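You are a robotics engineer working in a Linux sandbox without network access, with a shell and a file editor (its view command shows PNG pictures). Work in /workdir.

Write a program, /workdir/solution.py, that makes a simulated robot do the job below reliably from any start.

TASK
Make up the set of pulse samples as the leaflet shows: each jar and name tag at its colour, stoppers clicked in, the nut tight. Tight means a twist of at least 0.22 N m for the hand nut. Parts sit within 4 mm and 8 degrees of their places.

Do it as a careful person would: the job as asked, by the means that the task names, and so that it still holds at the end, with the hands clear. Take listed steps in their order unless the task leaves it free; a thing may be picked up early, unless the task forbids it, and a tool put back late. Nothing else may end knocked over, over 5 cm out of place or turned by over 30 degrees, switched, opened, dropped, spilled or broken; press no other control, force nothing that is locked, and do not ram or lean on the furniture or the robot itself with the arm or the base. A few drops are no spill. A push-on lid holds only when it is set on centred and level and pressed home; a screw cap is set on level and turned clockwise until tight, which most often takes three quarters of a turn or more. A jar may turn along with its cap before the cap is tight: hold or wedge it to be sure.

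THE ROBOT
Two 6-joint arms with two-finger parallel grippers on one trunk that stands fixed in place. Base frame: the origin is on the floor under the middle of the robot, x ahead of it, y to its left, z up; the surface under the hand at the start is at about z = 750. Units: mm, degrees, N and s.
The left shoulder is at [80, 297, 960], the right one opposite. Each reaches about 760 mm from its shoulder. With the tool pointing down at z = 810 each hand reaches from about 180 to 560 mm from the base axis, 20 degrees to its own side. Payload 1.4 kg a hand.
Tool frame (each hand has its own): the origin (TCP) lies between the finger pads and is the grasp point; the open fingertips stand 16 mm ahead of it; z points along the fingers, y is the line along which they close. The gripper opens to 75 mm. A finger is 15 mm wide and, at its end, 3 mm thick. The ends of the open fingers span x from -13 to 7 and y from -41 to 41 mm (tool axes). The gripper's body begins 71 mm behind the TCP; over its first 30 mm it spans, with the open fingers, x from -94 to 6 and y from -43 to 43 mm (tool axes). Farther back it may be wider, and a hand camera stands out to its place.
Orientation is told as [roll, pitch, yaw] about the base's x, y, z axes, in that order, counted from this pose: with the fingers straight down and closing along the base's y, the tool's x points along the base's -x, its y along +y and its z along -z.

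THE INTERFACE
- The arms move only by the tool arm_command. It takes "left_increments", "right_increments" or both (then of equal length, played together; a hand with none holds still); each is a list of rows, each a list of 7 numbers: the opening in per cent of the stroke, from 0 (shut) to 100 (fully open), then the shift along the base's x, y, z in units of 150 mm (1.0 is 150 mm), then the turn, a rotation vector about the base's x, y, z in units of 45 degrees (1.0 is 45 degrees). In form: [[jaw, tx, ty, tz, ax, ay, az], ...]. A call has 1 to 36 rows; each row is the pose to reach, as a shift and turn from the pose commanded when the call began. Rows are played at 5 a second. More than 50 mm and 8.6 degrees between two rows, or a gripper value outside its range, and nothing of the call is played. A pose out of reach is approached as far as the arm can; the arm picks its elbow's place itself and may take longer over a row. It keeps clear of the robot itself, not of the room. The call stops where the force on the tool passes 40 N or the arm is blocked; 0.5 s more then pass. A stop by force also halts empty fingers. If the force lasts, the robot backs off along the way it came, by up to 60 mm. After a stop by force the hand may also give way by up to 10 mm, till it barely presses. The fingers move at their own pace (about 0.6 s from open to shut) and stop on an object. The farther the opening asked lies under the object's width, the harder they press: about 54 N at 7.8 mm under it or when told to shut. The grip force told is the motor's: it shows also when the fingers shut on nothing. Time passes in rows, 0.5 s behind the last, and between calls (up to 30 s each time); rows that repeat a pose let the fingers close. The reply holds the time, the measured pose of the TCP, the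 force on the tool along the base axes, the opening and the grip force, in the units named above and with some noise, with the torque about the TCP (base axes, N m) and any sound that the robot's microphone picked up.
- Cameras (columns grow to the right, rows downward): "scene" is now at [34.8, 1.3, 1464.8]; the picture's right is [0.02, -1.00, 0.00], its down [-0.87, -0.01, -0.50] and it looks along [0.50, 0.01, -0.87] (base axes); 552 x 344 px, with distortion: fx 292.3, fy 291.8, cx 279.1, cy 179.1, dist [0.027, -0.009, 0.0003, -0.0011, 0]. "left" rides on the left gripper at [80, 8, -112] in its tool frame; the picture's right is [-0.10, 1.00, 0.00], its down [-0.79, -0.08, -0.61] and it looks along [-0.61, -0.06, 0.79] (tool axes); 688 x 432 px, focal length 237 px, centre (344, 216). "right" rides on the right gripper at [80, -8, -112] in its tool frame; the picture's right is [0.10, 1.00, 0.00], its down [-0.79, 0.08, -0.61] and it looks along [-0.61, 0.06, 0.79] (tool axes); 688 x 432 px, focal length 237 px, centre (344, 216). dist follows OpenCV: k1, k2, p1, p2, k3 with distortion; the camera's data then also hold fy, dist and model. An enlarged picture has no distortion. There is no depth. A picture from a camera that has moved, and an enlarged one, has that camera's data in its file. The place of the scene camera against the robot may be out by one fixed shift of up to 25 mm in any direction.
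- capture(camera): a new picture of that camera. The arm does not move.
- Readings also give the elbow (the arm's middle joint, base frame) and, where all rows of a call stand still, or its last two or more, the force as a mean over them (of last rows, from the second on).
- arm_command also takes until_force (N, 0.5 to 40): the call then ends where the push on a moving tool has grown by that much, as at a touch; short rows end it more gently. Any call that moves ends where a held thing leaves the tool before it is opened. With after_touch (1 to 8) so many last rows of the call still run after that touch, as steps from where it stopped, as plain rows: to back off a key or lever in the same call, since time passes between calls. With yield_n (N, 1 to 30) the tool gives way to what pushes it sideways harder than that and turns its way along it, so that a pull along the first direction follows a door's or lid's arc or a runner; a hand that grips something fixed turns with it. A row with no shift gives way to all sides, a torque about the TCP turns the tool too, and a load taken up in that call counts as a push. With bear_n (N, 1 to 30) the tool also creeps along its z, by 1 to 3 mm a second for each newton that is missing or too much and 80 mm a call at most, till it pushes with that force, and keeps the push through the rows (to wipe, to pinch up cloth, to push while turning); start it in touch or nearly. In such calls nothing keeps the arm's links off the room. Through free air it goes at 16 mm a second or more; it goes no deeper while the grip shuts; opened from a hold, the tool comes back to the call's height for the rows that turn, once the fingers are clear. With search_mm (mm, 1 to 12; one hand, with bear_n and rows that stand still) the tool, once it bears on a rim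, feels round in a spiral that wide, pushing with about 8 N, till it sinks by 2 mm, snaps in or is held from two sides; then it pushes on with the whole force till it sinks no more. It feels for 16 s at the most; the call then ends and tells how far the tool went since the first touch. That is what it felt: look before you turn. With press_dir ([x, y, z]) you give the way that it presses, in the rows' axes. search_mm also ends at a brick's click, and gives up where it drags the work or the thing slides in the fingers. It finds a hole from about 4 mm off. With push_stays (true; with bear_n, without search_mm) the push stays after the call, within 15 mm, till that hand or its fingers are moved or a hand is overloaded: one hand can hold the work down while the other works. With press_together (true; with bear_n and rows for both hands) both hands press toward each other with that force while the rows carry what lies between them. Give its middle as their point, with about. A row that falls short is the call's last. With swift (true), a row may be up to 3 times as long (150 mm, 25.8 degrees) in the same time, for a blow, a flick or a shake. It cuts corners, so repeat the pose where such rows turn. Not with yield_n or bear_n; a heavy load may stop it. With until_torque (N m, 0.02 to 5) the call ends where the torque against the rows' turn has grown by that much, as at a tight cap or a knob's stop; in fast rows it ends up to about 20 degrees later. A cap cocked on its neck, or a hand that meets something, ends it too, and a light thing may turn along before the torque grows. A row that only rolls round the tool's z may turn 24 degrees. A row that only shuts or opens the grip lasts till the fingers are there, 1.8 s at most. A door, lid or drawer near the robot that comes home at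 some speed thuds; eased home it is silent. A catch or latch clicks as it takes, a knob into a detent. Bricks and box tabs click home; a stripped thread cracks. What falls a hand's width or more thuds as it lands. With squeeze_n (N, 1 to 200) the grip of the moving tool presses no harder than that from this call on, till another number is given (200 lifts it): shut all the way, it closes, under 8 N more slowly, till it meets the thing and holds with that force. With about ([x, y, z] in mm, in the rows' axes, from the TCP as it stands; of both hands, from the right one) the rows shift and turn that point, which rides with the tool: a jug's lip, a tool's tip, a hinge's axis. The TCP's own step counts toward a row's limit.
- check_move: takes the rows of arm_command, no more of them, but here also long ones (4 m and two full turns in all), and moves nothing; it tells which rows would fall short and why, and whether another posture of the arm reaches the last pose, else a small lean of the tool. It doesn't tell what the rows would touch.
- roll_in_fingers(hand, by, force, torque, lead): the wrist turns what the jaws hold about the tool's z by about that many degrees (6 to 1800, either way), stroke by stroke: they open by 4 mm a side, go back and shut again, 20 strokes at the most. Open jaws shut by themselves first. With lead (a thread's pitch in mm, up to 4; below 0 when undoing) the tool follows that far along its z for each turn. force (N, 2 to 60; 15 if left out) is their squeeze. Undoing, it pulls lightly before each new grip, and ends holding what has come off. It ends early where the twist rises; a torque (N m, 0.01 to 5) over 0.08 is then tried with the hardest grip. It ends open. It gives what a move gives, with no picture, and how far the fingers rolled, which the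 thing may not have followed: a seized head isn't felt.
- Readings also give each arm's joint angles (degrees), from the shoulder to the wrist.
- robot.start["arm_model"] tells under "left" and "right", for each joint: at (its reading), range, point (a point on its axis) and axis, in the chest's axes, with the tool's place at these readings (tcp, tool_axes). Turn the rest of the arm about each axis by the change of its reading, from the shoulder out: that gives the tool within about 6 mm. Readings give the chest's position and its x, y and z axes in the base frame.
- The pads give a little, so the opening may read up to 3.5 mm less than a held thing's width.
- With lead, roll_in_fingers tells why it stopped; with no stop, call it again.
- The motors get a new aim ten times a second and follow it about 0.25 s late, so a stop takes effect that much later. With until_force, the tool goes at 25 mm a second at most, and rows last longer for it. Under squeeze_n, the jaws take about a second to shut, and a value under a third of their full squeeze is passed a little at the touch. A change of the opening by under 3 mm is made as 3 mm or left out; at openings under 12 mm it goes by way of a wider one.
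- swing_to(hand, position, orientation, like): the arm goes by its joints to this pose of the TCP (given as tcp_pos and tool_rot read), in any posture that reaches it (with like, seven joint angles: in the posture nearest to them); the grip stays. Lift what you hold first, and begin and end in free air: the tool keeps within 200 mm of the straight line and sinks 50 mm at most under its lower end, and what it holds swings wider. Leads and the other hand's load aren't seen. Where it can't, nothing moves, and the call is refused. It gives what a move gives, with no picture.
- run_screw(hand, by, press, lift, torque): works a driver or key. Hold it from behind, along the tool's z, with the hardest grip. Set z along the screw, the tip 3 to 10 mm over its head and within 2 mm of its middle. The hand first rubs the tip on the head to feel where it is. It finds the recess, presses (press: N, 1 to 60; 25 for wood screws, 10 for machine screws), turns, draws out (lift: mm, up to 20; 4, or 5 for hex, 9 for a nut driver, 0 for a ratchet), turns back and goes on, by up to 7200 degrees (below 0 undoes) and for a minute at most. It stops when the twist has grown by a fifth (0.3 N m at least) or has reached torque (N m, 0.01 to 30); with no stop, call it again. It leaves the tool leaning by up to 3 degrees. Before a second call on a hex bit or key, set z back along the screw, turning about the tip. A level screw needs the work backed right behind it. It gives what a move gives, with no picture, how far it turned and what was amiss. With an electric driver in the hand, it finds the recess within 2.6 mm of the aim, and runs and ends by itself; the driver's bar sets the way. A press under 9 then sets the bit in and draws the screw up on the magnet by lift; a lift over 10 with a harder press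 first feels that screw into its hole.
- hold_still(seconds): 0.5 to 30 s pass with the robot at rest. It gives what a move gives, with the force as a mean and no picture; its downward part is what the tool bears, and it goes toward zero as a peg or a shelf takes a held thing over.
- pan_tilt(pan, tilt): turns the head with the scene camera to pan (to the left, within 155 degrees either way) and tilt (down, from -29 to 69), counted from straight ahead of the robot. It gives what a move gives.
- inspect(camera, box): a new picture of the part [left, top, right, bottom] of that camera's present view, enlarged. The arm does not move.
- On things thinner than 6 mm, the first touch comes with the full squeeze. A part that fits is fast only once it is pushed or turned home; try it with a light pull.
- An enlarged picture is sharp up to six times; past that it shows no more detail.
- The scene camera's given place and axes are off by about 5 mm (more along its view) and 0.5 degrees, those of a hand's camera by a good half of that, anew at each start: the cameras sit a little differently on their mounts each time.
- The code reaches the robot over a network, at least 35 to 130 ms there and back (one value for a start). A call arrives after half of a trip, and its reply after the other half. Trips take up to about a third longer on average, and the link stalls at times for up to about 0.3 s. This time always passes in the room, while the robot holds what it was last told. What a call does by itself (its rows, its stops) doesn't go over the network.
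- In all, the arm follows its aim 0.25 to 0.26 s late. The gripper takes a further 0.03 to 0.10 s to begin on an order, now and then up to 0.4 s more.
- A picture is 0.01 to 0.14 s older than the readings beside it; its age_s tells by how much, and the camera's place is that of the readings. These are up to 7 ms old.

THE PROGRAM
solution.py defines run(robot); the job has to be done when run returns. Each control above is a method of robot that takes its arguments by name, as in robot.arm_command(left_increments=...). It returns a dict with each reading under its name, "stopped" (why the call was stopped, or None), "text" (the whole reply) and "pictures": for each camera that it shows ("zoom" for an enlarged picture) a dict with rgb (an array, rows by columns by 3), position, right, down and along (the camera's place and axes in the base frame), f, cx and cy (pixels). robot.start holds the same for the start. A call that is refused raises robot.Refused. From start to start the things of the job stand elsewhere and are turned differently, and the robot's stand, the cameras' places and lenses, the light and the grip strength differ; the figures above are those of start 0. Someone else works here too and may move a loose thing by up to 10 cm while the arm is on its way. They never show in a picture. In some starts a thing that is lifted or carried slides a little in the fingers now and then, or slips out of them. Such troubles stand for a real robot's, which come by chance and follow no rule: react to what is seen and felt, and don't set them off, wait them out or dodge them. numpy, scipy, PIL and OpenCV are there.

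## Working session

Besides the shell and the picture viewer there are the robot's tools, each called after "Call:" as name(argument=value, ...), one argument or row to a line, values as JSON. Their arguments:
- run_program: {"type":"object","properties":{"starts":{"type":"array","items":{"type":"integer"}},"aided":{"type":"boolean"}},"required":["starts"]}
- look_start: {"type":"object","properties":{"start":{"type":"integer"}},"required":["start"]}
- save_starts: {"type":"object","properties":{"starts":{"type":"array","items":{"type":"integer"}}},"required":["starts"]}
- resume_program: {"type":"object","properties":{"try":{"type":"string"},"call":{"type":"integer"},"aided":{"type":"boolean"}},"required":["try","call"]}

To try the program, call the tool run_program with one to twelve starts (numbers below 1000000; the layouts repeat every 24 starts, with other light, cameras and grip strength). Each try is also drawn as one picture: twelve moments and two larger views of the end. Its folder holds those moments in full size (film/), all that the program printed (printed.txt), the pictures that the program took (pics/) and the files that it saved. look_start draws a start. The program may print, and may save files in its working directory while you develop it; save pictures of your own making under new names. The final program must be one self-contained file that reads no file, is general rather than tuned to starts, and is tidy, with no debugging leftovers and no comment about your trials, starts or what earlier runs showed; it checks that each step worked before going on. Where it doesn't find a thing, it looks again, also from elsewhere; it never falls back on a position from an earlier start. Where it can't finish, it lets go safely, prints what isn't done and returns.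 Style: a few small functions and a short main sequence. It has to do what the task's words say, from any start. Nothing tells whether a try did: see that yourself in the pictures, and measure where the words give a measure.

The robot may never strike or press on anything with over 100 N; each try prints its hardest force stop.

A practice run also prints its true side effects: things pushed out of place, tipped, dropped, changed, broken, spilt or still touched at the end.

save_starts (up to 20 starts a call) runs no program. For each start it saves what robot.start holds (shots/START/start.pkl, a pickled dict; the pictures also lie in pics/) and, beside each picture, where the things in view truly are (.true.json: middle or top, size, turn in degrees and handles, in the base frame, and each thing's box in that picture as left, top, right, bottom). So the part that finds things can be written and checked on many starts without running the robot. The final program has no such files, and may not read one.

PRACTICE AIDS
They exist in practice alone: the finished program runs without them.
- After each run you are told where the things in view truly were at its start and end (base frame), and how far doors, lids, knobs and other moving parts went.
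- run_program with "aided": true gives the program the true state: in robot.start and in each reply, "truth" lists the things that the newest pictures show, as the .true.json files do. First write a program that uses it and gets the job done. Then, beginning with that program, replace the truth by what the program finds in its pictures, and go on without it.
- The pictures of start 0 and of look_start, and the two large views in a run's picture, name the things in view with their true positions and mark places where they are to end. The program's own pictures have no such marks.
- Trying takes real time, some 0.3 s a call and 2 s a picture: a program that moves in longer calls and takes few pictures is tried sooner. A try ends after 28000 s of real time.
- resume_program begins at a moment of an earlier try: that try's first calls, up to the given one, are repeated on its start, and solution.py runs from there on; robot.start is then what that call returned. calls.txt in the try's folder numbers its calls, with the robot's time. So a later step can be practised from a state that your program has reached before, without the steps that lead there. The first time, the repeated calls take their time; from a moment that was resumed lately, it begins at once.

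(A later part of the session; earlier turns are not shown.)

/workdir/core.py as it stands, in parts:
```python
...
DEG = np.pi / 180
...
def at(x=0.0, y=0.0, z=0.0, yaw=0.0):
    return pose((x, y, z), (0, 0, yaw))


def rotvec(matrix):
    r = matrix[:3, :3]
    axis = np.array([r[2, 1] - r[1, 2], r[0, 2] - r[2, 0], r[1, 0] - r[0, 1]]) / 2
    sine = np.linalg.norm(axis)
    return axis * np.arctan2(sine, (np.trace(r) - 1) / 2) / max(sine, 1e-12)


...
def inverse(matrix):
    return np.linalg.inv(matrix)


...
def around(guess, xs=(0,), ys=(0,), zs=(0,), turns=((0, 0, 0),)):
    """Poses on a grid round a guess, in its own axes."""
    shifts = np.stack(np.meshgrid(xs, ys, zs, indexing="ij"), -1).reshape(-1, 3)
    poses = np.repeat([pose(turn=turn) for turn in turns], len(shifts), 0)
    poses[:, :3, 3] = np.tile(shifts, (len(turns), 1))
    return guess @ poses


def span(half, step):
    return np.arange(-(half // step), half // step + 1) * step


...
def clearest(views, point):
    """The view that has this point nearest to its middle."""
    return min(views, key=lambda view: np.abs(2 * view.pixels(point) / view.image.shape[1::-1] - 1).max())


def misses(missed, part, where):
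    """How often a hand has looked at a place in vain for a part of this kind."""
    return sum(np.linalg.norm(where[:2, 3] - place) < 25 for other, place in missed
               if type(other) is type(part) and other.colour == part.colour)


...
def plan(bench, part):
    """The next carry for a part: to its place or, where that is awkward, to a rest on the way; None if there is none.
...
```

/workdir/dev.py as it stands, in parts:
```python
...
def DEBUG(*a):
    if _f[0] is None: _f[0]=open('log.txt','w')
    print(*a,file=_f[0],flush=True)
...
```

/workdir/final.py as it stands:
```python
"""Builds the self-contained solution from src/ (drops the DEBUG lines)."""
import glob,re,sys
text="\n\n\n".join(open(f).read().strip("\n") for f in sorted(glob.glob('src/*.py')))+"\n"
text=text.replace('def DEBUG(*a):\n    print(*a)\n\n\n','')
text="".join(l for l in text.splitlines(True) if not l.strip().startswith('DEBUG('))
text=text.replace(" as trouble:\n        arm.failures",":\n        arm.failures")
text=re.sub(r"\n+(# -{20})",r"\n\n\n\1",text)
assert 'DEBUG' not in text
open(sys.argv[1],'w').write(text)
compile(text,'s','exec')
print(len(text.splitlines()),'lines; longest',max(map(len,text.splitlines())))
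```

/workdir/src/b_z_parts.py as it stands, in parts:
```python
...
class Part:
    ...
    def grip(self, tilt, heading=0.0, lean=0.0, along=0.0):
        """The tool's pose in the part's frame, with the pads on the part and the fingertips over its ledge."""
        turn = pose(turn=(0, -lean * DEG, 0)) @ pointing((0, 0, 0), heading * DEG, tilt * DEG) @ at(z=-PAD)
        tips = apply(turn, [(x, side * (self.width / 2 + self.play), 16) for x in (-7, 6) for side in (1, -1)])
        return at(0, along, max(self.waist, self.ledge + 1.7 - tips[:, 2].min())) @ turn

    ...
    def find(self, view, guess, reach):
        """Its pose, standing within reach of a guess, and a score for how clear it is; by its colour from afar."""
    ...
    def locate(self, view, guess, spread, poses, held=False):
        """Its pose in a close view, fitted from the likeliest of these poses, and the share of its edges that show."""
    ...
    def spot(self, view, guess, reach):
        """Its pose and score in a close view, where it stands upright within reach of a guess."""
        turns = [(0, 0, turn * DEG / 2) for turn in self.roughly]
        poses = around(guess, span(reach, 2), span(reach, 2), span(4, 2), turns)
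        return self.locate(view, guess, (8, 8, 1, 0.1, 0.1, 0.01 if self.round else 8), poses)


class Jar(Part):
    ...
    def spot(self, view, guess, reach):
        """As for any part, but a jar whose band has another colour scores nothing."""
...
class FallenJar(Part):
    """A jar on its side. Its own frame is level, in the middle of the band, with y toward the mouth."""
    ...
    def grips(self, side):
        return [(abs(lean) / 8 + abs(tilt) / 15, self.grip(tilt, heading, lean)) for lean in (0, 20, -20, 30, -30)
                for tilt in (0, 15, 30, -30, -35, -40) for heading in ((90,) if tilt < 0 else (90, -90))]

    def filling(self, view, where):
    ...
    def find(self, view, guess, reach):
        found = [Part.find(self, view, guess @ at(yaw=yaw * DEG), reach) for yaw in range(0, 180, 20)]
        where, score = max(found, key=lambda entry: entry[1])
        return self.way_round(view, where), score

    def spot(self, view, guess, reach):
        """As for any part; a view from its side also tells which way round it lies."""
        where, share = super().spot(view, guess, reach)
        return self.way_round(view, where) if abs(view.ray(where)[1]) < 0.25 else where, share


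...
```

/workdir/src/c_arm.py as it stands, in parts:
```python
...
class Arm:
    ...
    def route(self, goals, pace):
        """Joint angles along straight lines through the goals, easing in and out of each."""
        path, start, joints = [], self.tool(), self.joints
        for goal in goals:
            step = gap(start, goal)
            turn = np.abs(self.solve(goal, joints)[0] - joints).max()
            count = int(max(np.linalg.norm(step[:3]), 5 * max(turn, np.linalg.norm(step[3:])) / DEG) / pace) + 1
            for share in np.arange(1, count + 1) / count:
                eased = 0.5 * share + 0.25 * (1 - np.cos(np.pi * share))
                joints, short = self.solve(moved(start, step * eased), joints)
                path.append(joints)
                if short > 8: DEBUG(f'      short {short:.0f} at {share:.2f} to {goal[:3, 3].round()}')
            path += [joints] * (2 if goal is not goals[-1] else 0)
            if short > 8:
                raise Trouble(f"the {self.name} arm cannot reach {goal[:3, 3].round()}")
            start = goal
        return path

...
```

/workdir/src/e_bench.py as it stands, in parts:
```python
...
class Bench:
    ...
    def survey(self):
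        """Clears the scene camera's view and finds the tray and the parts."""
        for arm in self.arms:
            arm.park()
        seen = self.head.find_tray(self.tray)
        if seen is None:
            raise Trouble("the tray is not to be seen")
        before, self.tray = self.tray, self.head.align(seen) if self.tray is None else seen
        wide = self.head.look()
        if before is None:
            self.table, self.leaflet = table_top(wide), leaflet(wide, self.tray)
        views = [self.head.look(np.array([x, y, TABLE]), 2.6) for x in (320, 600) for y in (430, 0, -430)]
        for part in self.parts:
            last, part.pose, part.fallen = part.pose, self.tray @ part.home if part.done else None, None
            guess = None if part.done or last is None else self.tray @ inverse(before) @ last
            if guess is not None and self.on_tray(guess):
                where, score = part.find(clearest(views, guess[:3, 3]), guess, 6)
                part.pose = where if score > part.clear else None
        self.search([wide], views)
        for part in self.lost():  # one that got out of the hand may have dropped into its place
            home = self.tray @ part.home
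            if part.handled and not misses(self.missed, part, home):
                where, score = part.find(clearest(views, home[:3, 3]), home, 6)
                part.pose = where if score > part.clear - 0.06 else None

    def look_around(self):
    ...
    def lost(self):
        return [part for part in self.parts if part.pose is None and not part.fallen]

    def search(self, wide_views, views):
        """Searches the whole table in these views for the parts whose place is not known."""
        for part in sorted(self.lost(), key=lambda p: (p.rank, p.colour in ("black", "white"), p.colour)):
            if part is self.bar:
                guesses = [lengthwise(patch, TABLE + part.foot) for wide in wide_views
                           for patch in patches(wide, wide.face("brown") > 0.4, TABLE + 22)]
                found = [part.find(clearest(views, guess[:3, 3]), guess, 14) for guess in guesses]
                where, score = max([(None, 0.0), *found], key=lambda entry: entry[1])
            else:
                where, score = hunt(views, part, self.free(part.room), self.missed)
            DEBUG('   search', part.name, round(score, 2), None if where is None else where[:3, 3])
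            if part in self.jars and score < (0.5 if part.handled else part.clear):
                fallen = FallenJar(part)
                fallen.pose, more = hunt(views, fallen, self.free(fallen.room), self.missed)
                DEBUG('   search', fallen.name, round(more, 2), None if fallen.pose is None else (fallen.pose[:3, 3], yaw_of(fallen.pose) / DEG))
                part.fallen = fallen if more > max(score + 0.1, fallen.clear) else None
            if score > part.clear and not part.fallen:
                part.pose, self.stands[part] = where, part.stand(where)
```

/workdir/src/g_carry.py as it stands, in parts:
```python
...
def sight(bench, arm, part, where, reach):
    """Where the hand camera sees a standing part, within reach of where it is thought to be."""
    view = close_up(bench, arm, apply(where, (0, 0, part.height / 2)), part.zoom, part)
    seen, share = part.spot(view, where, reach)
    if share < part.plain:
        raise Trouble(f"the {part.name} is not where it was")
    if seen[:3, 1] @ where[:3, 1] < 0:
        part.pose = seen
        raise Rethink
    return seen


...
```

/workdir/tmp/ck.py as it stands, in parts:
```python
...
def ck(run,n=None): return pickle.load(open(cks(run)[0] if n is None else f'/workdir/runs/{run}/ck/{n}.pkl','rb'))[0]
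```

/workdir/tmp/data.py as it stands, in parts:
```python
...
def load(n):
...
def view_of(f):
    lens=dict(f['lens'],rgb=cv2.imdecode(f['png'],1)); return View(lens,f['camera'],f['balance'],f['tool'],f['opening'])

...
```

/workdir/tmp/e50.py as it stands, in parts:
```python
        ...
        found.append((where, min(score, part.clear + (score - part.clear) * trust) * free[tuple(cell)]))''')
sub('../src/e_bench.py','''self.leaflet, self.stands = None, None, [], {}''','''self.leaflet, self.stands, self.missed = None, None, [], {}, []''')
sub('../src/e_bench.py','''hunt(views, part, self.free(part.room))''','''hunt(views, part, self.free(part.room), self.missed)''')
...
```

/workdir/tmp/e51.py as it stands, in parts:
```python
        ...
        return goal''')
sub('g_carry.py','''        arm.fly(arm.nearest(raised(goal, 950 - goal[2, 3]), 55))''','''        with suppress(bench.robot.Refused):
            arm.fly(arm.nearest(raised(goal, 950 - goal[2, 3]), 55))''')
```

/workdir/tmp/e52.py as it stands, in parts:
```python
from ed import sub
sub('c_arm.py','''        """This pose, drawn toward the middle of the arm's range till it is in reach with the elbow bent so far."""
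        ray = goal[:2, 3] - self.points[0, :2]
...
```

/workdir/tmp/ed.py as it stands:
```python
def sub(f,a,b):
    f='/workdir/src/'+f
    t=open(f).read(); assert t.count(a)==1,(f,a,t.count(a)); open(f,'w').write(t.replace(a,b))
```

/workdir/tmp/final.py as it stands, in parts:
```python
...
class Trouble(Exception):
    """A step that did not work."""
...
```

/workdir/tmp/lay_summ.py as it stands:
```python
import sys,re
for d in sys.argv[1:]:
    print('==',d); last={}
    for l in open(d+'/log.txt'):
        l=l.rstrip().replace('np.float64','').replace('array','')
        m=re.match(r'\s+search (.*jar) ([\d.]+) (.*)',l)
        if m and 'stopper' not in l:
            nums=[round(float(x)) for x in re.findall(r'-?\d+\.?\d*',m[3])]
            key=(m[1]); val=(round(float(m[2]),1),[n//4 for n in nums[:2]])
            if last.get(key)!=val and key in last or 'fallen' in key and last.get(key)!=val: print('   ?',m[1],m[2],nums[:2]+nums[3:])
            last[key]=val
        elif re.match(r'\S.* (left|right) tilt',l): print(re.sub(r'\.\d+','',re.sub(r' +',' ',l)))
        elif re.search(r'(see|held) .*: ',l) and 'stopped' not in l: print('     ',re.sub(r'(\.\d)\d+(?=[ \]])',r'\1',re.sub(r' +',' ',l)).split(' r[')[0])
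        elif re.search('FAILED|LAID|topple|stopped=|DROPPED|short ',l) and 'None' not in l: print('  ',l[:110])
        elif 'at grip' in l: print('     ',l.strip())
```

View /workdir/tmp/a.png

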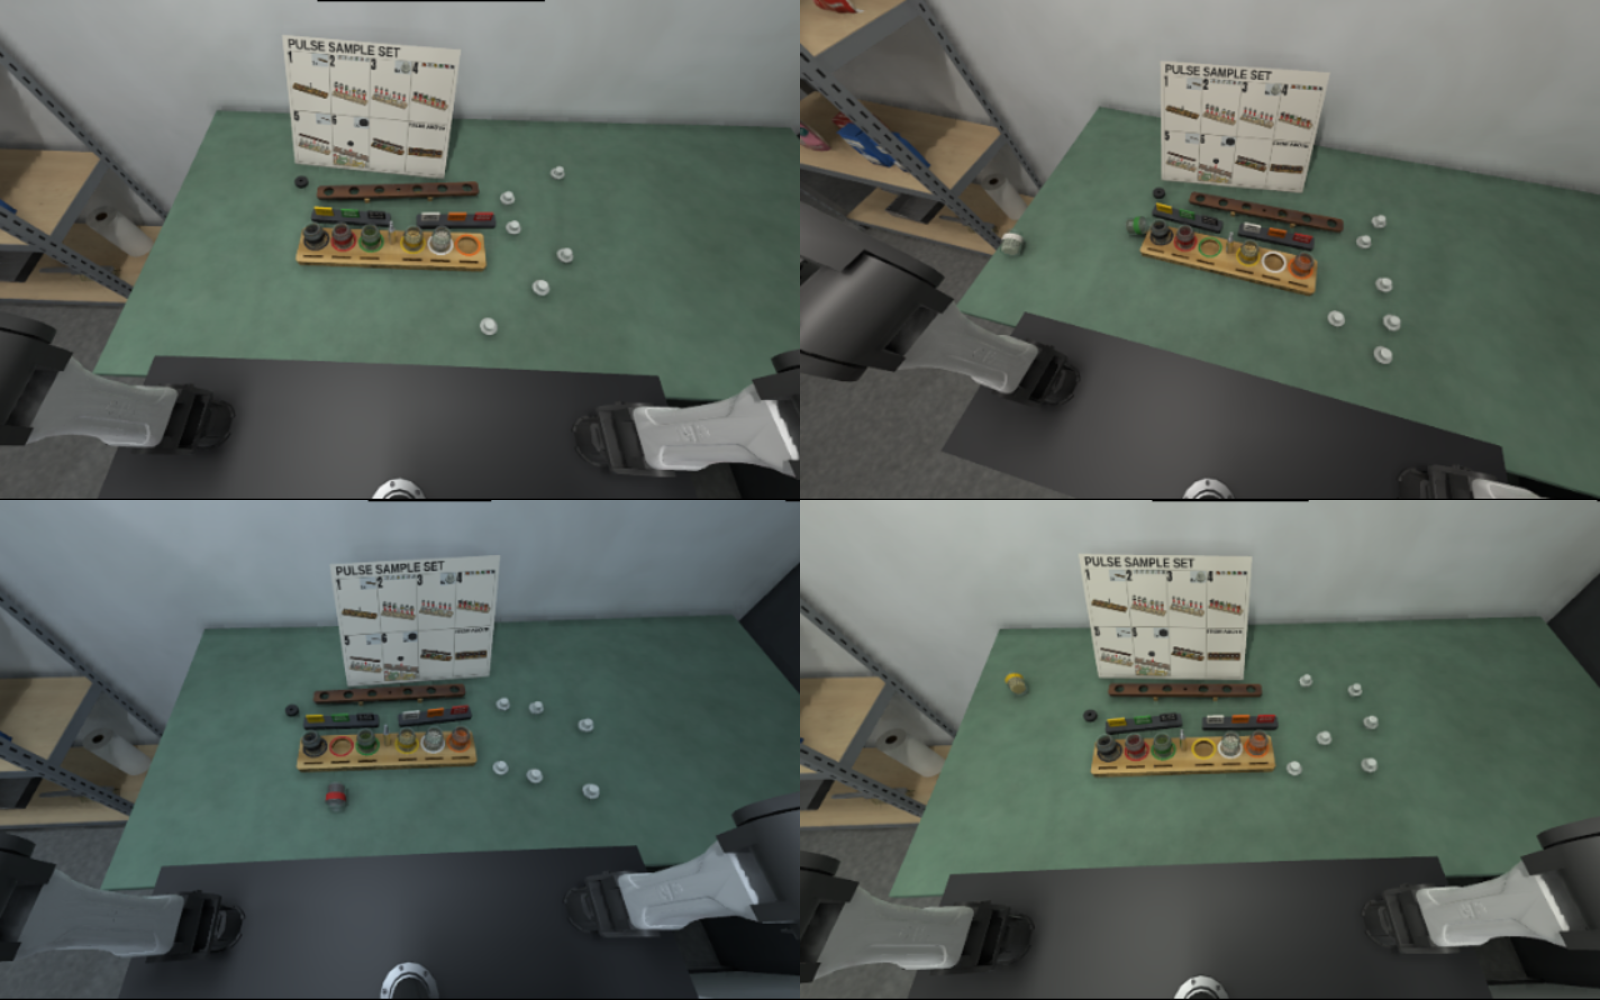

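```bash
cd /workdir/tmp && cat homes.py resurvey.py showfit.py | head -90; python3 showfit.py 058_start313:208 058_start313:224 058_start313:240 058_start313:256
```

```text
import sys; sys.path.insert(0,'/workdir'); sys.path.insert(0,'/workdir/tmp')
from resurvey import *
core.DEBUG=lambda *a: None
def views_at(b,run,first):
    b.head.robot=Replay(run,first)
    seen=b.head.find_tray(b.tray)
    b.tray=b.head.align(seen) if b.tray is None else seen
    wide=b.head.look()
    return [b.head.look(np.array([x,y,TABLE]),2.6) for x in (320,600) for y in (430,0,-430)]
if __name__=='__main__':
  for run,firsts in (('052_start270',(3,175,192,289)),('052_start269',(3,196,275,420,528)),('052_start265',(3,545)),('050_start243',(3,171,237)),('052_start266',(3,)),('052_start268',(3,)),('052_start271',(3,)),('052_start273',(3,))):
    b=Bench(Replay(run))
    for first in firsts:
        views=views_at(b,run,first)
        out=[]
        for p in b.parts:
            g=b.tray@p.home; w,s=p.find(clearest(views,g[:3,3]),g,6)
            out.append(f'{s:.2f}'+('*' if s>p.clear else ' '))
        print(run[-3:],first,'J',*out[:6],'S',*out[6:12],'T',*out[12:18],'B',*out[18:])
"""resurvey.py run: replays the first survey on a run's saved pictures."""
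import sys,glob,json,pickle,cv2,numpy as np
sys.path.insert(0,'/workdir')
import core
from core import *
np.set_printoptions(precision=1,suppress=True,linewidth=200)
def pic(f):
    j=json.load(open(f[:-4]+'.json')); j['rgb']=cv2.imread(f)[...,::-1].copy(); return j
class Replay:
    Refused=KeyError
    def __init__(s,run,first=3):
        d=f'/workdir/runs/{run}/pics/'
        s.start=pickle.load(open(f"/workdir/shots/{int(run.split('start')[1])%24}/start.pkl",'rb'))
        s.start['pictures']['scene']=pic(d+'000_scene.png')
        s.files=[f for f in sorted(glob.glob(d+'*.png')) if int(f.split('/')[-1][:3])>=first]
    def capture(s,camera): return {'pictures':{'scene':pic(s.files.pop(0))}}
    def inspect(s,camera,box): return {'pictures':{'zoom':pic(s.files.pop(0))}}
def surveyed(run):
    b=Bench(Replay(run))
    for a in b.arms: a.parked=True
    b.survey(); return b
if __name__=='__main__':
    b=surveyed(sys.argv[1])
import sys; sys.path.insert(0,'/workdir'); sys.path.insert(0,'/workdir/tmp')
import pickle,cv2,numpy as np
ims=[]
for a in sys.argv[1:]:
    run,n=a.split(':'); LOG,F=pickle.load(open(f'/workdir/runs/{run}/log.pkl','rb'))
    f=[f for f in F if f['n']==int(n)][0]
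    im=cv2.resize(cv2.imdecode(f['png'],1)[...,::-1],(620,390)).copy(); cv2.putText(im,a,(4,16),0,.5,(0,255,255)); ims.append(im)
while len(ims)%2: ims.append(0*ims[0])
cv2.imwrite('/workdir/tmp/a.png',np.vstack([np.hstack(ims[i:i+2]) for i in range(0,len(ims),2)]))
```

View /workdir/tmp/a.png

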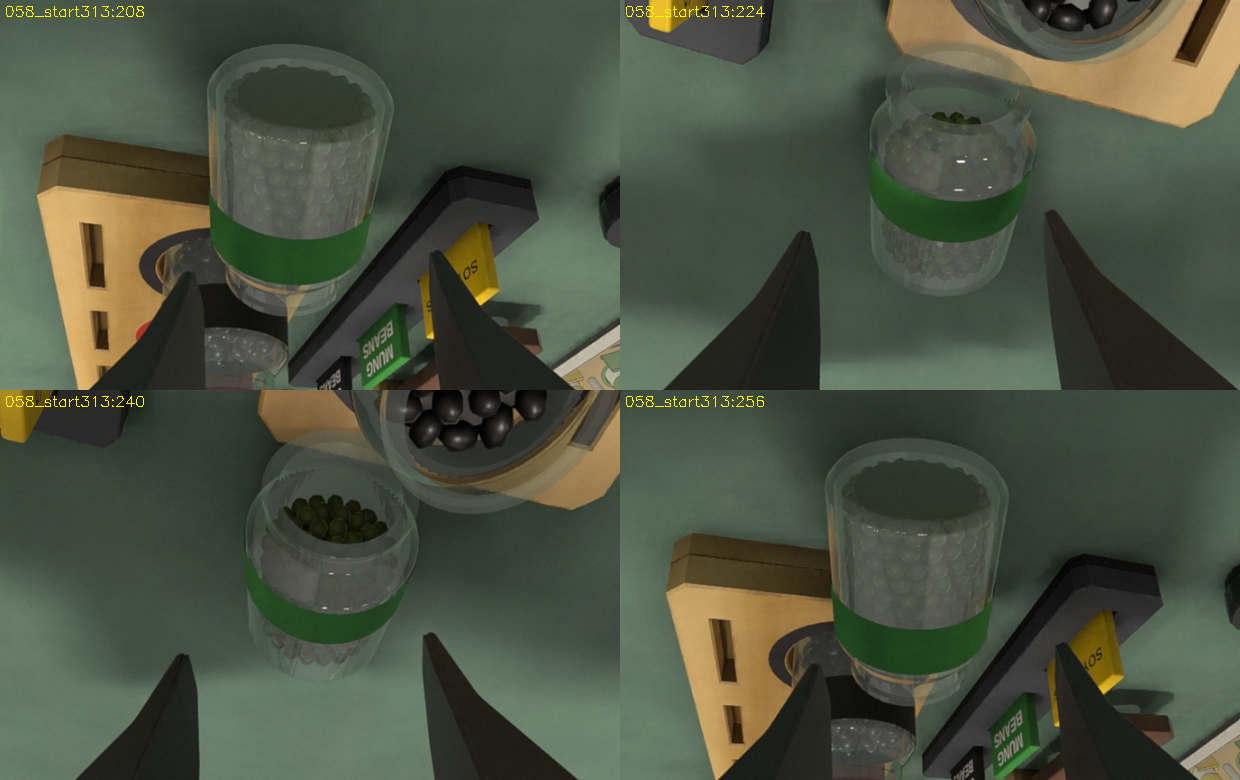

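```bash
cd /workdir/tmp && python3 homes.py && ls ../runs/058_start314/pics | grep scene
```

```text
270 3 J 0.03  0.16  0.10  0.21  0.18  0.18  S 0.03  0.02  0.02  0.01  0.26  0.02  T 0.10  0.25  0.17  0.26  0.26  0.22  B 0.03  0.09 
270 175 J 0.05  0.68* 0.08  0.25  0.38* 0.64* S 0.04  0.37  0.02  0.01  0.41  0.25  T 0.09  0.26  0.16  0.26  0.17  0.28  B 0.05  0.09 
270 192 J 0.06  0.68* 0.08  0.25  0.38* 0.64* S 0.04  0.38  0.03  0.01  0.40  0.25  T 0.09  0.26  0.17  0.26  0.16  0.27  B 0.03  0.10 
270 289 J 0.41* 0.68* 0.45* 0.65* 0.38* 0.64* S 0.41  0.38  0.50  0.29  0.41  0.26  T 0.14  0.26  0.20  0.27  0.17  0.27  B 0.03  0.11 
269 3 J 0.01  0.13  0.09  0.14  0.15  0.18  S 0.04  0.04  0.04  0.05  0.28  0.01  T 0.02  0.24  0.08  0.26  0.27  0.23  B 0.05  0.08 
269 196 J 0.01  0.11  0.07  0.16  0.44* 0.64* S 0.04  0.03  0.04  0.04  0.21  0.20  T 0.01  0.24  0.08  0.24  0.18  0.27  B 0.06  0.09 
269 275 J 0.02  0.17  0.07  0.13  0.30* 0.64* S 0.03  0.04  0.04  0.05  0.38  0.21  T 0.03  0.23  0.08  0.26  0.16  0.27  B 0.07  0.07 
269 420 J 0.27  0.17  0.27  0.64* 0.33* 0.66* S 0.59* 0.04  0.48  0.25  0.40  0.19  T 0.05  0.25  0.12  0.28  0.18  0.28  B 0.05  0.12 
269 528 J 0.30* 0.17  0.26  0.64* 0.34* 0.66* S 0.60* 0.03  0.50  0.24  0.41  0.20  T 0.05  0.26  0.13  0.27  0.18  0.28  B 0.05  0.12 
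265 3 J 0.01  0.12  0.05  0.23  0.22  0.19  S 0.06  0.05  0.03  0.04  0.26  0.02  T 0.02  0.21  0.07  0.26  0.25  0.25  B 0.05  0.03 
265 545 J 0.36* 0.61* 0.35* 0.64* 0.28* 0.66* S 0.86* 0.85* 0.84* 0.92* 0.84* 0.93* T 0.25  0.56* 0.35  0.79* 0.59* 0.28  B 0.05  0.02 
243 3 J 0.02  0.09  0.07  0.25  0.18  0.15  S 0.03  0.02  0.03  0.03  0.26  0.01  T 0.04  0.23  0.09  0.25  0.27  0.23  B 0.04  0.19 
243 171 J 0.03  0.65* 0.06  0.26  0.40* 0.65* S 0.03  0.44  0.03  0.02  0.53  0.33  T 0.04  0.28  0.11  0.25  0.20  0.27  B 0.06  0.17 
243 237 J 0.37* 0.64* 0.05  0.66* 0.36* 0.64* S 0.54  0.43  0.02  0.33  0.52  0.32  T 0.05  0.28  0.10  0.26  0.20  0.27  B 0.06  0.18 
266 3 J 0.04  0.12  0.08  0.20  0.15  0.19  S 0.03  0.03  0.02  0.02  0.24  0.04  T 0.06  0.23  0.12  0.26  0.28  0.27  B 0.03  0.08 
268 3 J 0.05  0.15  0.10  0.18  0.14  0.17  S 0.01  0.02  0.02  0.01  0.20  0.01  T 0.14  0.23  0.19  0.26  0.25  0.26  B 0.03  0.27 
271 3 J 0.01  0.08  0.08  0.16  0.09  0.19  S 0.07  0.02  0.02  0.02  0.20  0.03  T 0.02  0.20  0.06  0.25  0.26  0.21  B 0.06  0.24 
273 3 J 0.03  0.12  0.04  0.17  0.16  0.22  S 0.04  0.03  0.02  0.02  0.22  0.02  T 0.04  0.25  0.07  0.25  0.26  0.23  B 0.05  0.08 
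000_scene.json
000_scene.png
003_scene.json
003_scene.png
005_scene.json
005_scene.png
065_scene.json
065_scene.png
067_scene.json
067_scene.png
092_scene.json
092_scene.png
094_scene.json
094_scene.png
146_scene.json
146_scene.png
148_scene.json
148_scene.png
212_scene.json
212_scene.png
214_scene.json
214_scene.png
268_scene.json
268_scene.png
270_scene.json
270_scene.png
284_scene.json
284_scene.png
286_scene.json
286_scene.png
300_scene.json
300_scene.png
302_scene.json
302_scene.png
317_scene.json
317_scene.png
319_scene.json
319_scene.png
335_scene.json
335_scene.png
337_scene.json
337_scene.png
351_scene.json
351_scene.png
353_scene.json
353_scene.png
367_scene.json
367_scene.png
369_scene.json
369_scene.png
```

```bash
cd /workdir/tmp && python3 - <<'E'
from ed import sub
sub('e_bench.py','''        self.search([wide], views)
        for part in self.lost():  # one that got out of the hand may have dropped into its place
            home = self.tray @ part.home
            if part.handled and not misses(self.missed, part, home):
                where, score = part.find(clearest(views, home[:3, 3]), home, 6)
                part.pose = where if score > part.clear - 0.06 else None
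''','''        self.search_homes(views, 0.0)
        self.search([wide], views)
        self.search_homes(views, 0.06)
''')
sub('e_bench.py','''    def search(self, wide_views, views):''','''    def search_homes(self, views, grace):
        """Looks whether parts that got out of the hand have dropped into their places."""
        for part in self.lost():
            home = self.tray @ part.home
            if part.handled and not misses(self.missed, part, home):
                where, score = part.find(clearest(views, home[:3, 3]), home, 6)
                part.pose = where if score > part.clear - grace else None

    def search(self, wide_views, views):''')
sub('b_z_parts.py','''        """As for any part; a view from its side also tells which way round it lies."""
        where, share = super().spot(view, guess, reach)
''','''        """As for any part, but one end may be propped up; a view from its side also tells which way round it lies."""
        where, share = super().spot(view, guess, reach)
        if share < 0.7:
            turns = [(pitch * DEG, 0, turn * DEG / 2) for pitch in (-24, -12, 12, 24) for turn in self.roughly]
            poses = around(guess, span(reach, 2), span(reach, 2), range(2, 16, 3), turns)
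            propped, more = self.locate(view, guess @ at(z=8), (8, 8, 5, 15, 0.1, 8), poses)
            if more > 0.7:
                where, share = propped, more
''')
sub('b_z_parts.py','''for tilt in (0, 15, 30, -30, -35, -40) for''','''for tilt in (0, 15, 30, 42, 52, -30, -35, -40) for''')
sub('g_carry.py','''    if seen[:3, 1] @ where[:3, 1] < 0:''','''    if seen[:3, 1] @ where[:3, 1] < np.cos(12 * DEG):''')
E
cd .. && ./build.sh && cd tmp && cat > prop.py <<'E'
from fallen3 import *
np.set_printoptions(precision=1,suppress=True)
import time
LOG,F=pickle.load(open('/workdir/runs/058_start313/log.pkl','rb'))
for f in F:
    if f['cls']=='FallenJar':
        p=FallenJar(Jar('',f['colour'],at())); t=time.time(); w,s=p.spot(view_of(f),f['guess'],12); d=inverse(f['guess'])@w
        print(f['n'],round(f['score'],2),round(s,2),w[:3,3],rotvec(d)/DEG,round(time.time()-t,1))
for run in ('058_start314','057_start297','057_start298'):
  LOG,F=pickle.load(open(f'/workdir/runs/{run}/log.pkl','rb'))
  for f in F:
    if f['score']<0.5 and not f['held'] and 'Jar' in f['cls']:
        p=FallenJar(Jar('',f['colour'],at())); g=f['guess'].copy(); g[2,3]=772.5; w,s=p.spot(view_of(f),g,12); print(round(s,2),end=' ')
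print()
b=ck('058_start315'); 
for x,y,yaw in ((691,504,-60),(691,504,30),(691,504,120),(691,504,-20),(332,615,-70),(324,143,91),(640,420,0),(640,420,45),(640,420,90)):
    for j in b.jars: j.pose=b.tray@j.home
    f=FallenJar(b.jars[3]); b.jars[3].fallen=f; f.pose=at(x,y,772.5,yaw*DEG); t=time.time(); out=[]
    for k in range(3):
        way=plan(b,f)
        if not way: out.append('NONE'); break
        out.append(f'{way[0].name} {np.degrees(np.arccos(-way[1][2,2])):.0f} {way[3][:3,3]}'); f.pose=way[3]
        if way[3][2,2]<0.5: break
    print((x,y,yaw),out,round(time.time()-t))
E
python3 prop.py
```

```text
1.0
1.0
208 0.5 0.93 [458.4 316.2 782.6] [ 17.4   0.1 -11.5] 0.3
224 0.38 0.95 [458.6 312.2 783.5] [ 17.6  -0.  -10.6] 0.2
240 0.45 0.91 [459.  310.9 783.9] [ 17.7  -0.  -10.3] 0.2
256 0.41 0.94 [458.5 316.4 782.7] [17.1  0.  -9.9] 0.2
272 0.39 0.96 [458.3 312.8 782.8] [ 17.2  -0.  -10.3] 0.2
288 0.34 1.0 [458.7 315.6 782.8] [17.3  0.  -9.8] 0.3
304 0.45 0.92 [458.9 310.9 784. ] [ 17.8  -0.  -10.3] 0.2
320 0.47 0.98 [456.7 311.  783.7] [ 17.5  -0.  -10.9] 0.3
0.27 0.37 0.47 0.29 0.3 0.28 0.31 0.31 0.29 0.19 0.26 0.33 0.33 0.31 0.3 0.22 0.33 0.25 0.35 0.33 0.34 0.27 0.79 0.26 
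(691, 504, -60) ['left 52 [350.  348.  772.5]', 'left 30 [478.  428.  787.4]'] 8
(691, 504, 30) ['left 50 [478.  428.  787.4]'] 7
(691, 504, 120) ['left 52 [478.  428.  787.4]'] 1
(691, 504, -20) ['left 46 [350.  348.  772.5]', 'left 30 [478.  428.  787.4]'] 11
(332, 615, -70) ['left 0 [350.  348.  772.5]', 'left 30 [478.  428.  787.4]'] 5
(324, 143, 91) ['left 0 [350.  348.  772.5]', 'left 52 [478.  428.  787.4]'] 8
(640, 420, 0) ['left 20 [350.  348.  772.5]', 'left 30 [478.  428.  787.4]'] 11
(640, 420, 45) ['left 52 [478.  428.  787.4]'] 1
(640, 420, 90) ['left 52 [478.  428.  787.4]'] 1
```

```bash
cd /workdir/tmp && python3 - <<'E'
from ed import sub
sub('b_z_parts.py','''        return [(abs(lean) / 8 + abs(tilt) / 15, self.grip(tilt, heading, lean)) for lean in (0, 20, -20, 30, -30)
                for tilt in (0, 15, 30, 42, 52, -30, -35, -40) for heading in ((90,) if tilt < 0 else (90, -90))]
''','''        return [(abs(lean) / 8 + abs(tilt) / 15 + 2 * max(tilt - 30, 0), self.grip(tilt, heading, lean))
                for lean in (0, 20, -20, 30, -30) for tilt in (0, 15, 30, 42, -30, -35, -40)
                for heading in ((90,) if tilt < 0 else (90, -90))]
''')
E
cd .. && ./build.sh && cd tmp && python3 prop.py | tail -9; cd ..; python3 tmp/lay_summ.py runs/058_start30{4,8} runs/058_start31{1,2} | grep "fallen.*tilt\|FAILED the\|^==" | cut -c1-100; grep -c . runs/058_start307/log.txt; grep -n "orange" runs/058_start307/log.txt | sed -n 18,30p | cut -c1-150;  python3 tmp/calls.py 058_start307 169 172 right | cut -c1-250
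```

```text
(691, 504, -60) ['left 42 [350.  348.  772.5]', 'left 30 [478.  428.  787.4]'] 8
(691, 504, 30) ['left 41 [350.  348.  772.5]', 'left 30 [478.  428.  787.4]'] 9
(691, 504, 120) ['left 46 [478.  428.  787.4]'] 6
(691, 504, -20) ['left 41 [350.  348.  772.5]', 'left 30 [478.  428.  787.4]'] 8
(332, 615, -70) ['left 0 [350.  348.  772.5]', 'left 30 [478.  428.  787.4]'] 5
(324, 143, 91) ['left 0 [350.  348.  772.5]', 'left 30 [478.  428.  787.4]'] 7
(640, 420, 0) ['left 20 [350.  348.  772.5]', 'left 30 [478.  428.  787.4]'] 8
(640, 420, 45) ['left 36 [478.  428.  787.4]'] 3
(640, 420, 90) ['left 30 [350.  348.  772.5]', 'left 30 [478.  428.  787.4]'] 8
== runs/058_start304
   FAILED the white jar is not where it was
== runs/058_start308
fallen yellow jar left tilt 30 [609 554 772 ] -> [350. 348. 772]
fallen yellow jar left tilt 30 [356 339 774] -> [478. 428. 787]
fallen white jar left tilt 30 [612 282 772 ] -> [350. 348. 772]
fallen white jar left tilt 30 [351 345 774] -> [478. 428. 787]
== runs/058_start311
fallen green jar left tilt 15 [599 348 772 ] -> [350. 348. 772]
fallen green jar left tilt 15 [598 346 772 ] -> [350. 348. 772]
fallen green jar left tilt 30 [353 349 774 ] -> [478. 428. 787]
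fallen green jar left tilt 30 [352 348 774] -> [478. 428. 787]
== runs/058_start312
fallen green jar left tilt 25 [506 327 772 ] -> [350. 348. 772]
fallen green jar left tilt 30 [353 349 773] -> [478. 428. 787]
fallen white jar left tilt 20 [514 266 772 ] -> [350. 348. 772]
fallen white jar left tilt 30 [350 349 774 ] -> [478. 428. 787]
426
126:   DROPPED orange jar row 9 [415.6, -108.0, 902.5] None
131:   search orange name tag 0.95 [ 545.55 -108.94  754.  ]
141:   search stopper of the orange jar 0.89 [ 270.62 -168.3   750.  ]
143:   search orange jar 0.54 [356.71 -34.07 750.  ]
147:orange jar right tilt 15 [356.71 -34.07 750.  ] -> [ 460.03 -144.81  757.52]
148:   [166] see orange jar: 0.95 d[-1.09  0.15  0.75] r[0.1  0.03 0.  ]
150:   [168] see orange jar: 0.91 d[-0.04 -0.15 -1.26] r[ 0.11  0.08 -0.  ]
158:   search orange name tag 0.94 [ 545.54 -108.97  754.  ]
168:   search stopper of the orange jar 0.87 [ 270.59 -168.28  750.  ]
170:   search orange jar 0.0 None
171:   search fallen orange jar 0.0 None
175:   search orange jar 0.0 None
176:   search fallen orange jar 0.0 None
169 arm_command 4 {} t 321.2 [348.8, -37.6, 801.7] [1.3, -16.4, 39.2] F [-1.0, -0.7, 0.3] w 43.8 g 57.5  
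170 arm_command 4 {} t 322.6 [350.6, -37.7, 822.8] [1.3, -16.3, 39.1] F [-0.1, 0.2, -4.3] w 43.8 g 57.0  
171 arm_command 24 {} t 324.8 [352.6, -37.2, 902.2] [1.3, -16.8, 39.1] F [0.3, 0.1, 0.0] w 0.0 g 44.3  stopped in row 6 (right hand): the held thing left the tool;
[[  0.    1.   -0.3  14.3  -0.1   0.1  -0.1]
 [  0.    0.9  -2.2  37.3  -0.1   0.1  -0. ]
 [  0.    0.5  -3.7  60.2  -0.1   0.1   0.1]
 [  0.   -0.2  -4.3  75.3  -0.1   0.1   0.1]
 [  0.   -0.2  -4.3  75.3  -0.1   0.1   0.1]
 [  0.   -0.2  -4.3  75.3  -0.1   0.1   0.1]
 [  0.    7.  -10.9  66.1  -0.5   0.9   2. ]
 [  0.   15.5 -24.1  56.9  -1.7   2.    4.4]
 [  0.   28.7 -38.   56.7  -1.8   1.6   7.4]
 [  0.   43.6 -53.6  56.5  -1.9   1.2  10.7]]
172 swing_to  {'hand': 'right', 'position': [352.59919998131477, -37.19980793104435, 902.2009548181938], 'orientation': [1.2853680324288073, -16.814897477607705, 39.11625267932364]} t 325.6 [352.4, -37.1, 902.1] [1.3, -16.8, 39.1] F [0.8, 1.3, 0.0] w
```

```bash
cd /workdir && ls runs/058_start307/pics | grep png | awk -F_ '$1>=172 && $1<=215' | tr '\n' ' '; python3 - <<'E'
import cv2,glob,numpy as np
F=[f for f in sorted(glob.glob('/workdir/runs/058_start307/pics/*.png')) if 186<=int(f.split('/')[-1][:3])<=215 and ('left' in f or 'right' in f)]
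print(F)
ims=[cv2.resize(cv2.imread(f),(500,314)) for f in F[:9]]
while len(ims)%3: ims.append(0*ims[0])
cv2.imwrite('/workdir/tmp/a.png',np.vstack([np.hstack(ims[i:i+3]) for i in range(0,len(ims),3)]))
E
```

```text
174_zoom.png 184_scene.png 185_zoom.png 186_scene.png 187_zoom.png 188_zoom.png 189_zoom.png 190_zoom.png 191_zoom.png 192_zoom.png 195_zoom.png 198_zoom.png 206_scene.png 207_zoom.png 208_scene.png 209_zoom.png 210_zoom.png 211_zoom.png 212_zoom.png 213_zoom.png 214_zoom.png []Traceback (most recent call last):
  File "<stdin>", line 6, in <module>
    return _nx.concatenate(arrs, 0, dtype=dtype, casting=casting)
           ~~~~~~~~~~~~~~~^^^^^^^^^^^^^^^^^^^^^^^^^^^^^^^^^^^^^^^
ValueError: need at least one array to concatenate
```

View /workdir/tmp/a.png

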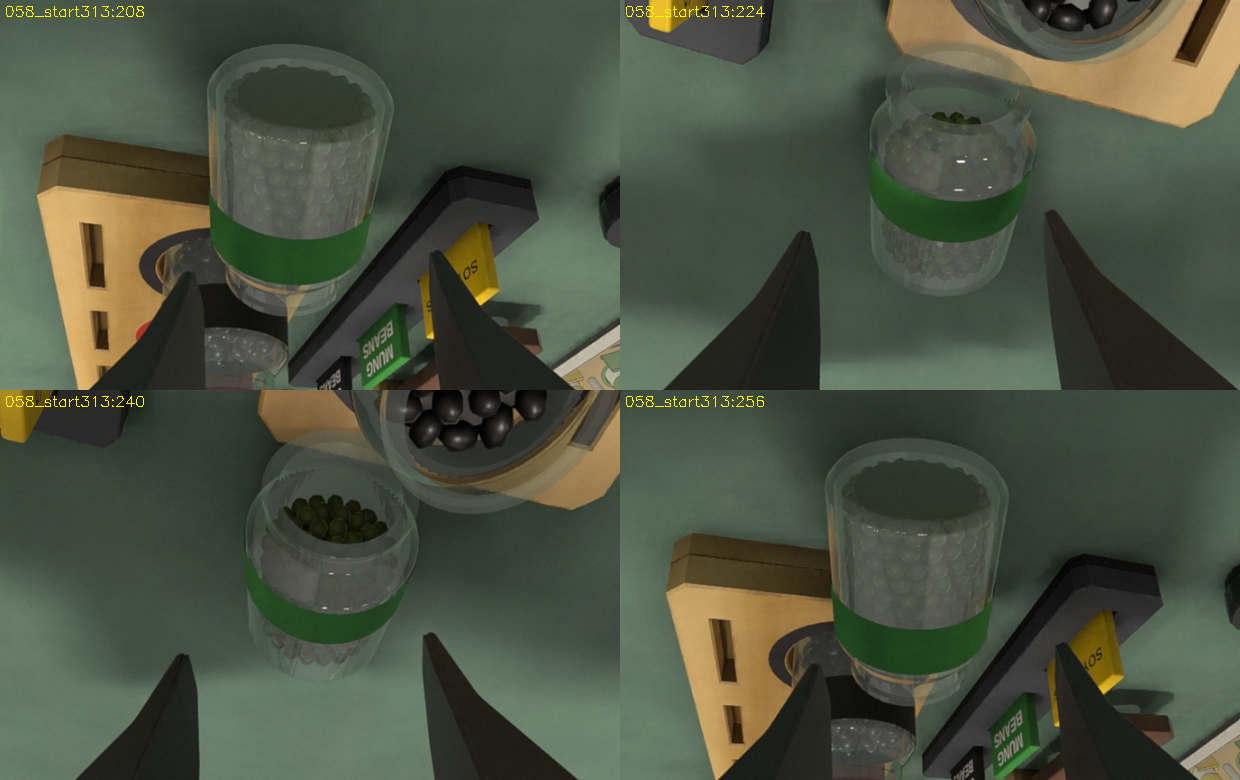

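```bash
cd /workdir && python3 - <<'E'
import cv2,glob,numpy as np
F=[f for f in sorted(glob.glob('/workdir/runs/058_start307/pics/*.png')) if int(f.split('/')[-1][:3])>=172 and ('left' in f or 'right' in f)]
print([f.split('/')[-1] for f in F[:10]])
ims=[cv2.resize(cv2.imread(f),(520,326)) for f in F[:8]+['/workdir/runs/058_start307/pics/184_scene.png']]
while len(ims)%3: ims.append(0*ims[0])
cv2.imwrite('/workdir/tmp/a.png',np.vstack([np.hstack(ims[i:i+3]) for i in range(0,len(ims),3)]))
E
sed -n 150,200p runs/058_start307/log.txt | grep -v "search .*\(tag\|stopper\)" | cut -c1-140
```

```text
['216_left.png', '218_left.png', '220_left.png', '222_left.png', '226_right.png', '228_right.png', '230_right.png', '232_right.png', '258_left.png', '260_left.png']
   [168] see orange jar: 0.91 d[-0.04 -0.15 -1.26] r[ 0.11  0.08 -0.  ]
   at grip [-0.9  -0.55  2.77]
   [171] arm_command stopped=stopped in row 6 (right hand): the held thing left the tool; the commanded pose is now the measured one []
FAILED a move of the right arm fell short: stopped in row 6 (right hand): the held thing left the tool; the commanded pose is now the measur
   [173] arm_command stopped=None ['heard: thud, thud']
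SETBACK a move of the right arm fell short: stopped in row 6 (right hand): the held thing left the tool; the commanded pose is now the measu
   search keeper bar 0.73 [629.05  40.91 763.99]
   search green jar 0.65 [556.13 342.77 750.  ]
   search orange jar 0.0 None
   search fallen orange jar 0.0 None
   search yellow jar 0.65 [517.38 546.22 750.  ]
   search black jar 0.55 [529.42 438.26 750.  ]
   search hand nut 0.84 [655.97 303.52 750.  ]
   search orange jar 0.0 None
   search fallen orange jar 0.0 None
   search orange jar 0.0 None
   search fallen orange jar 0.0 None
black jar left tilt 15 [529.42 438.26 750.  ] -> [461.01 219.23 757.56]
   [205] see black jar: 0.95 d[0.56 1.52 1.34] r[0.17 0.03 0.  ]
      trim 0 [0.87 0.81] 4.2 0.06
   [207] see black jar: 0.91 d[-0.22  0.36 -0.98] r[0.08 0.03 0.  ]
   at grip [ 0.13 -0.38  5.5 ]
   DROPPED black jar row 10 [472.4, 240.5, 893.0] None
FAILED a move of the left arm fell short: the held thing left the tool
SETBACK a move of the left arm fell short: the held thing left the tool
   search keeper bar 0.74 [629.06  40.89 763.99]
   search green jar 0.64 [556.5  342.84 750.  ]
```

View /workdir/tmp/a.png

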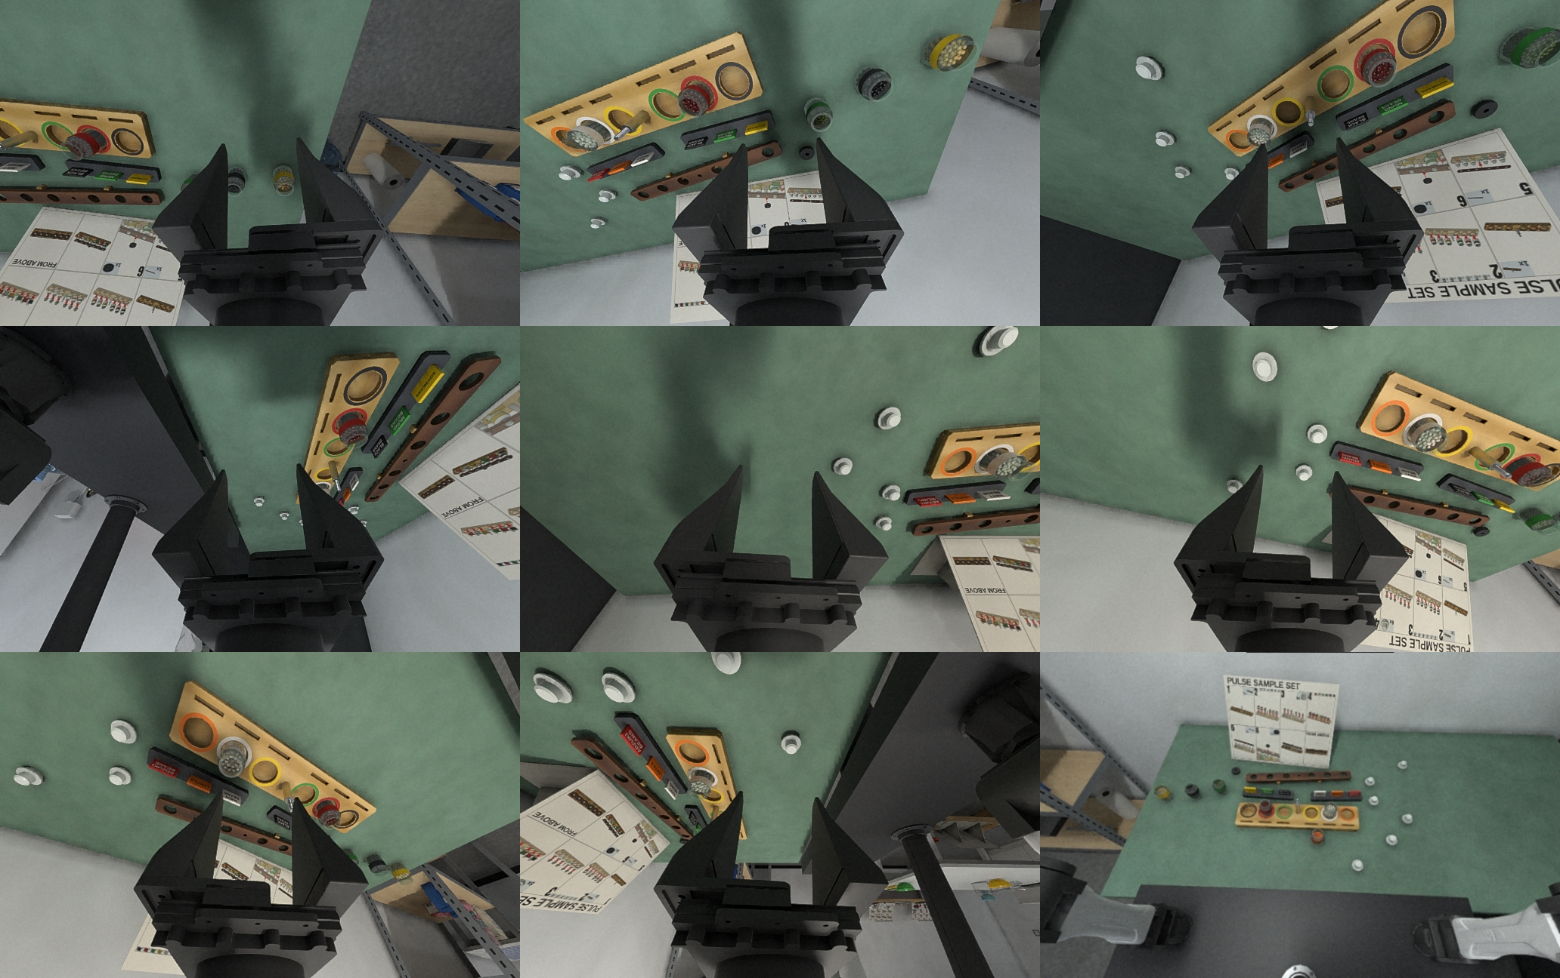

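```bash
cd /workdir/tmp && python3 - <<'E'
from ed import sub
sub('c_arm.py','''                path.append(joints)
                if short > 8: DEBUG(f'      short {short:.0f} at {share:.2f} to {goal[:3, 3].round()}')
            path += [joints] * (2 if goal is not goals[-1] else 0)
            if short > 8:
                raise Trouble(f"the {self.name} arm cannot reach {goal[:3, 3].round()}")
''','''                if short > (40 if share < 1 else 8):
                    raise Trouble(f"the {self.name} arm cannot reach {goal[:3, 3].round()}")
                path.append(joints)
            path += [joints] * (2 if goal is not goals[-1] else 0)
''')
E
cd .. && ./build.sh && python3 final.py solution.py && cp solution.py tmp/final_059.py && python3 -m pyflakes solution.py 2>&1 | head; diff tmp/final_056.py solution.py | grep -c '^[<>]'; grep -n "open(\|pickle\|DEBUG" solution.py
```

```text
1697 lines; longest 120
python3.13: No module named pyflakes
109
```

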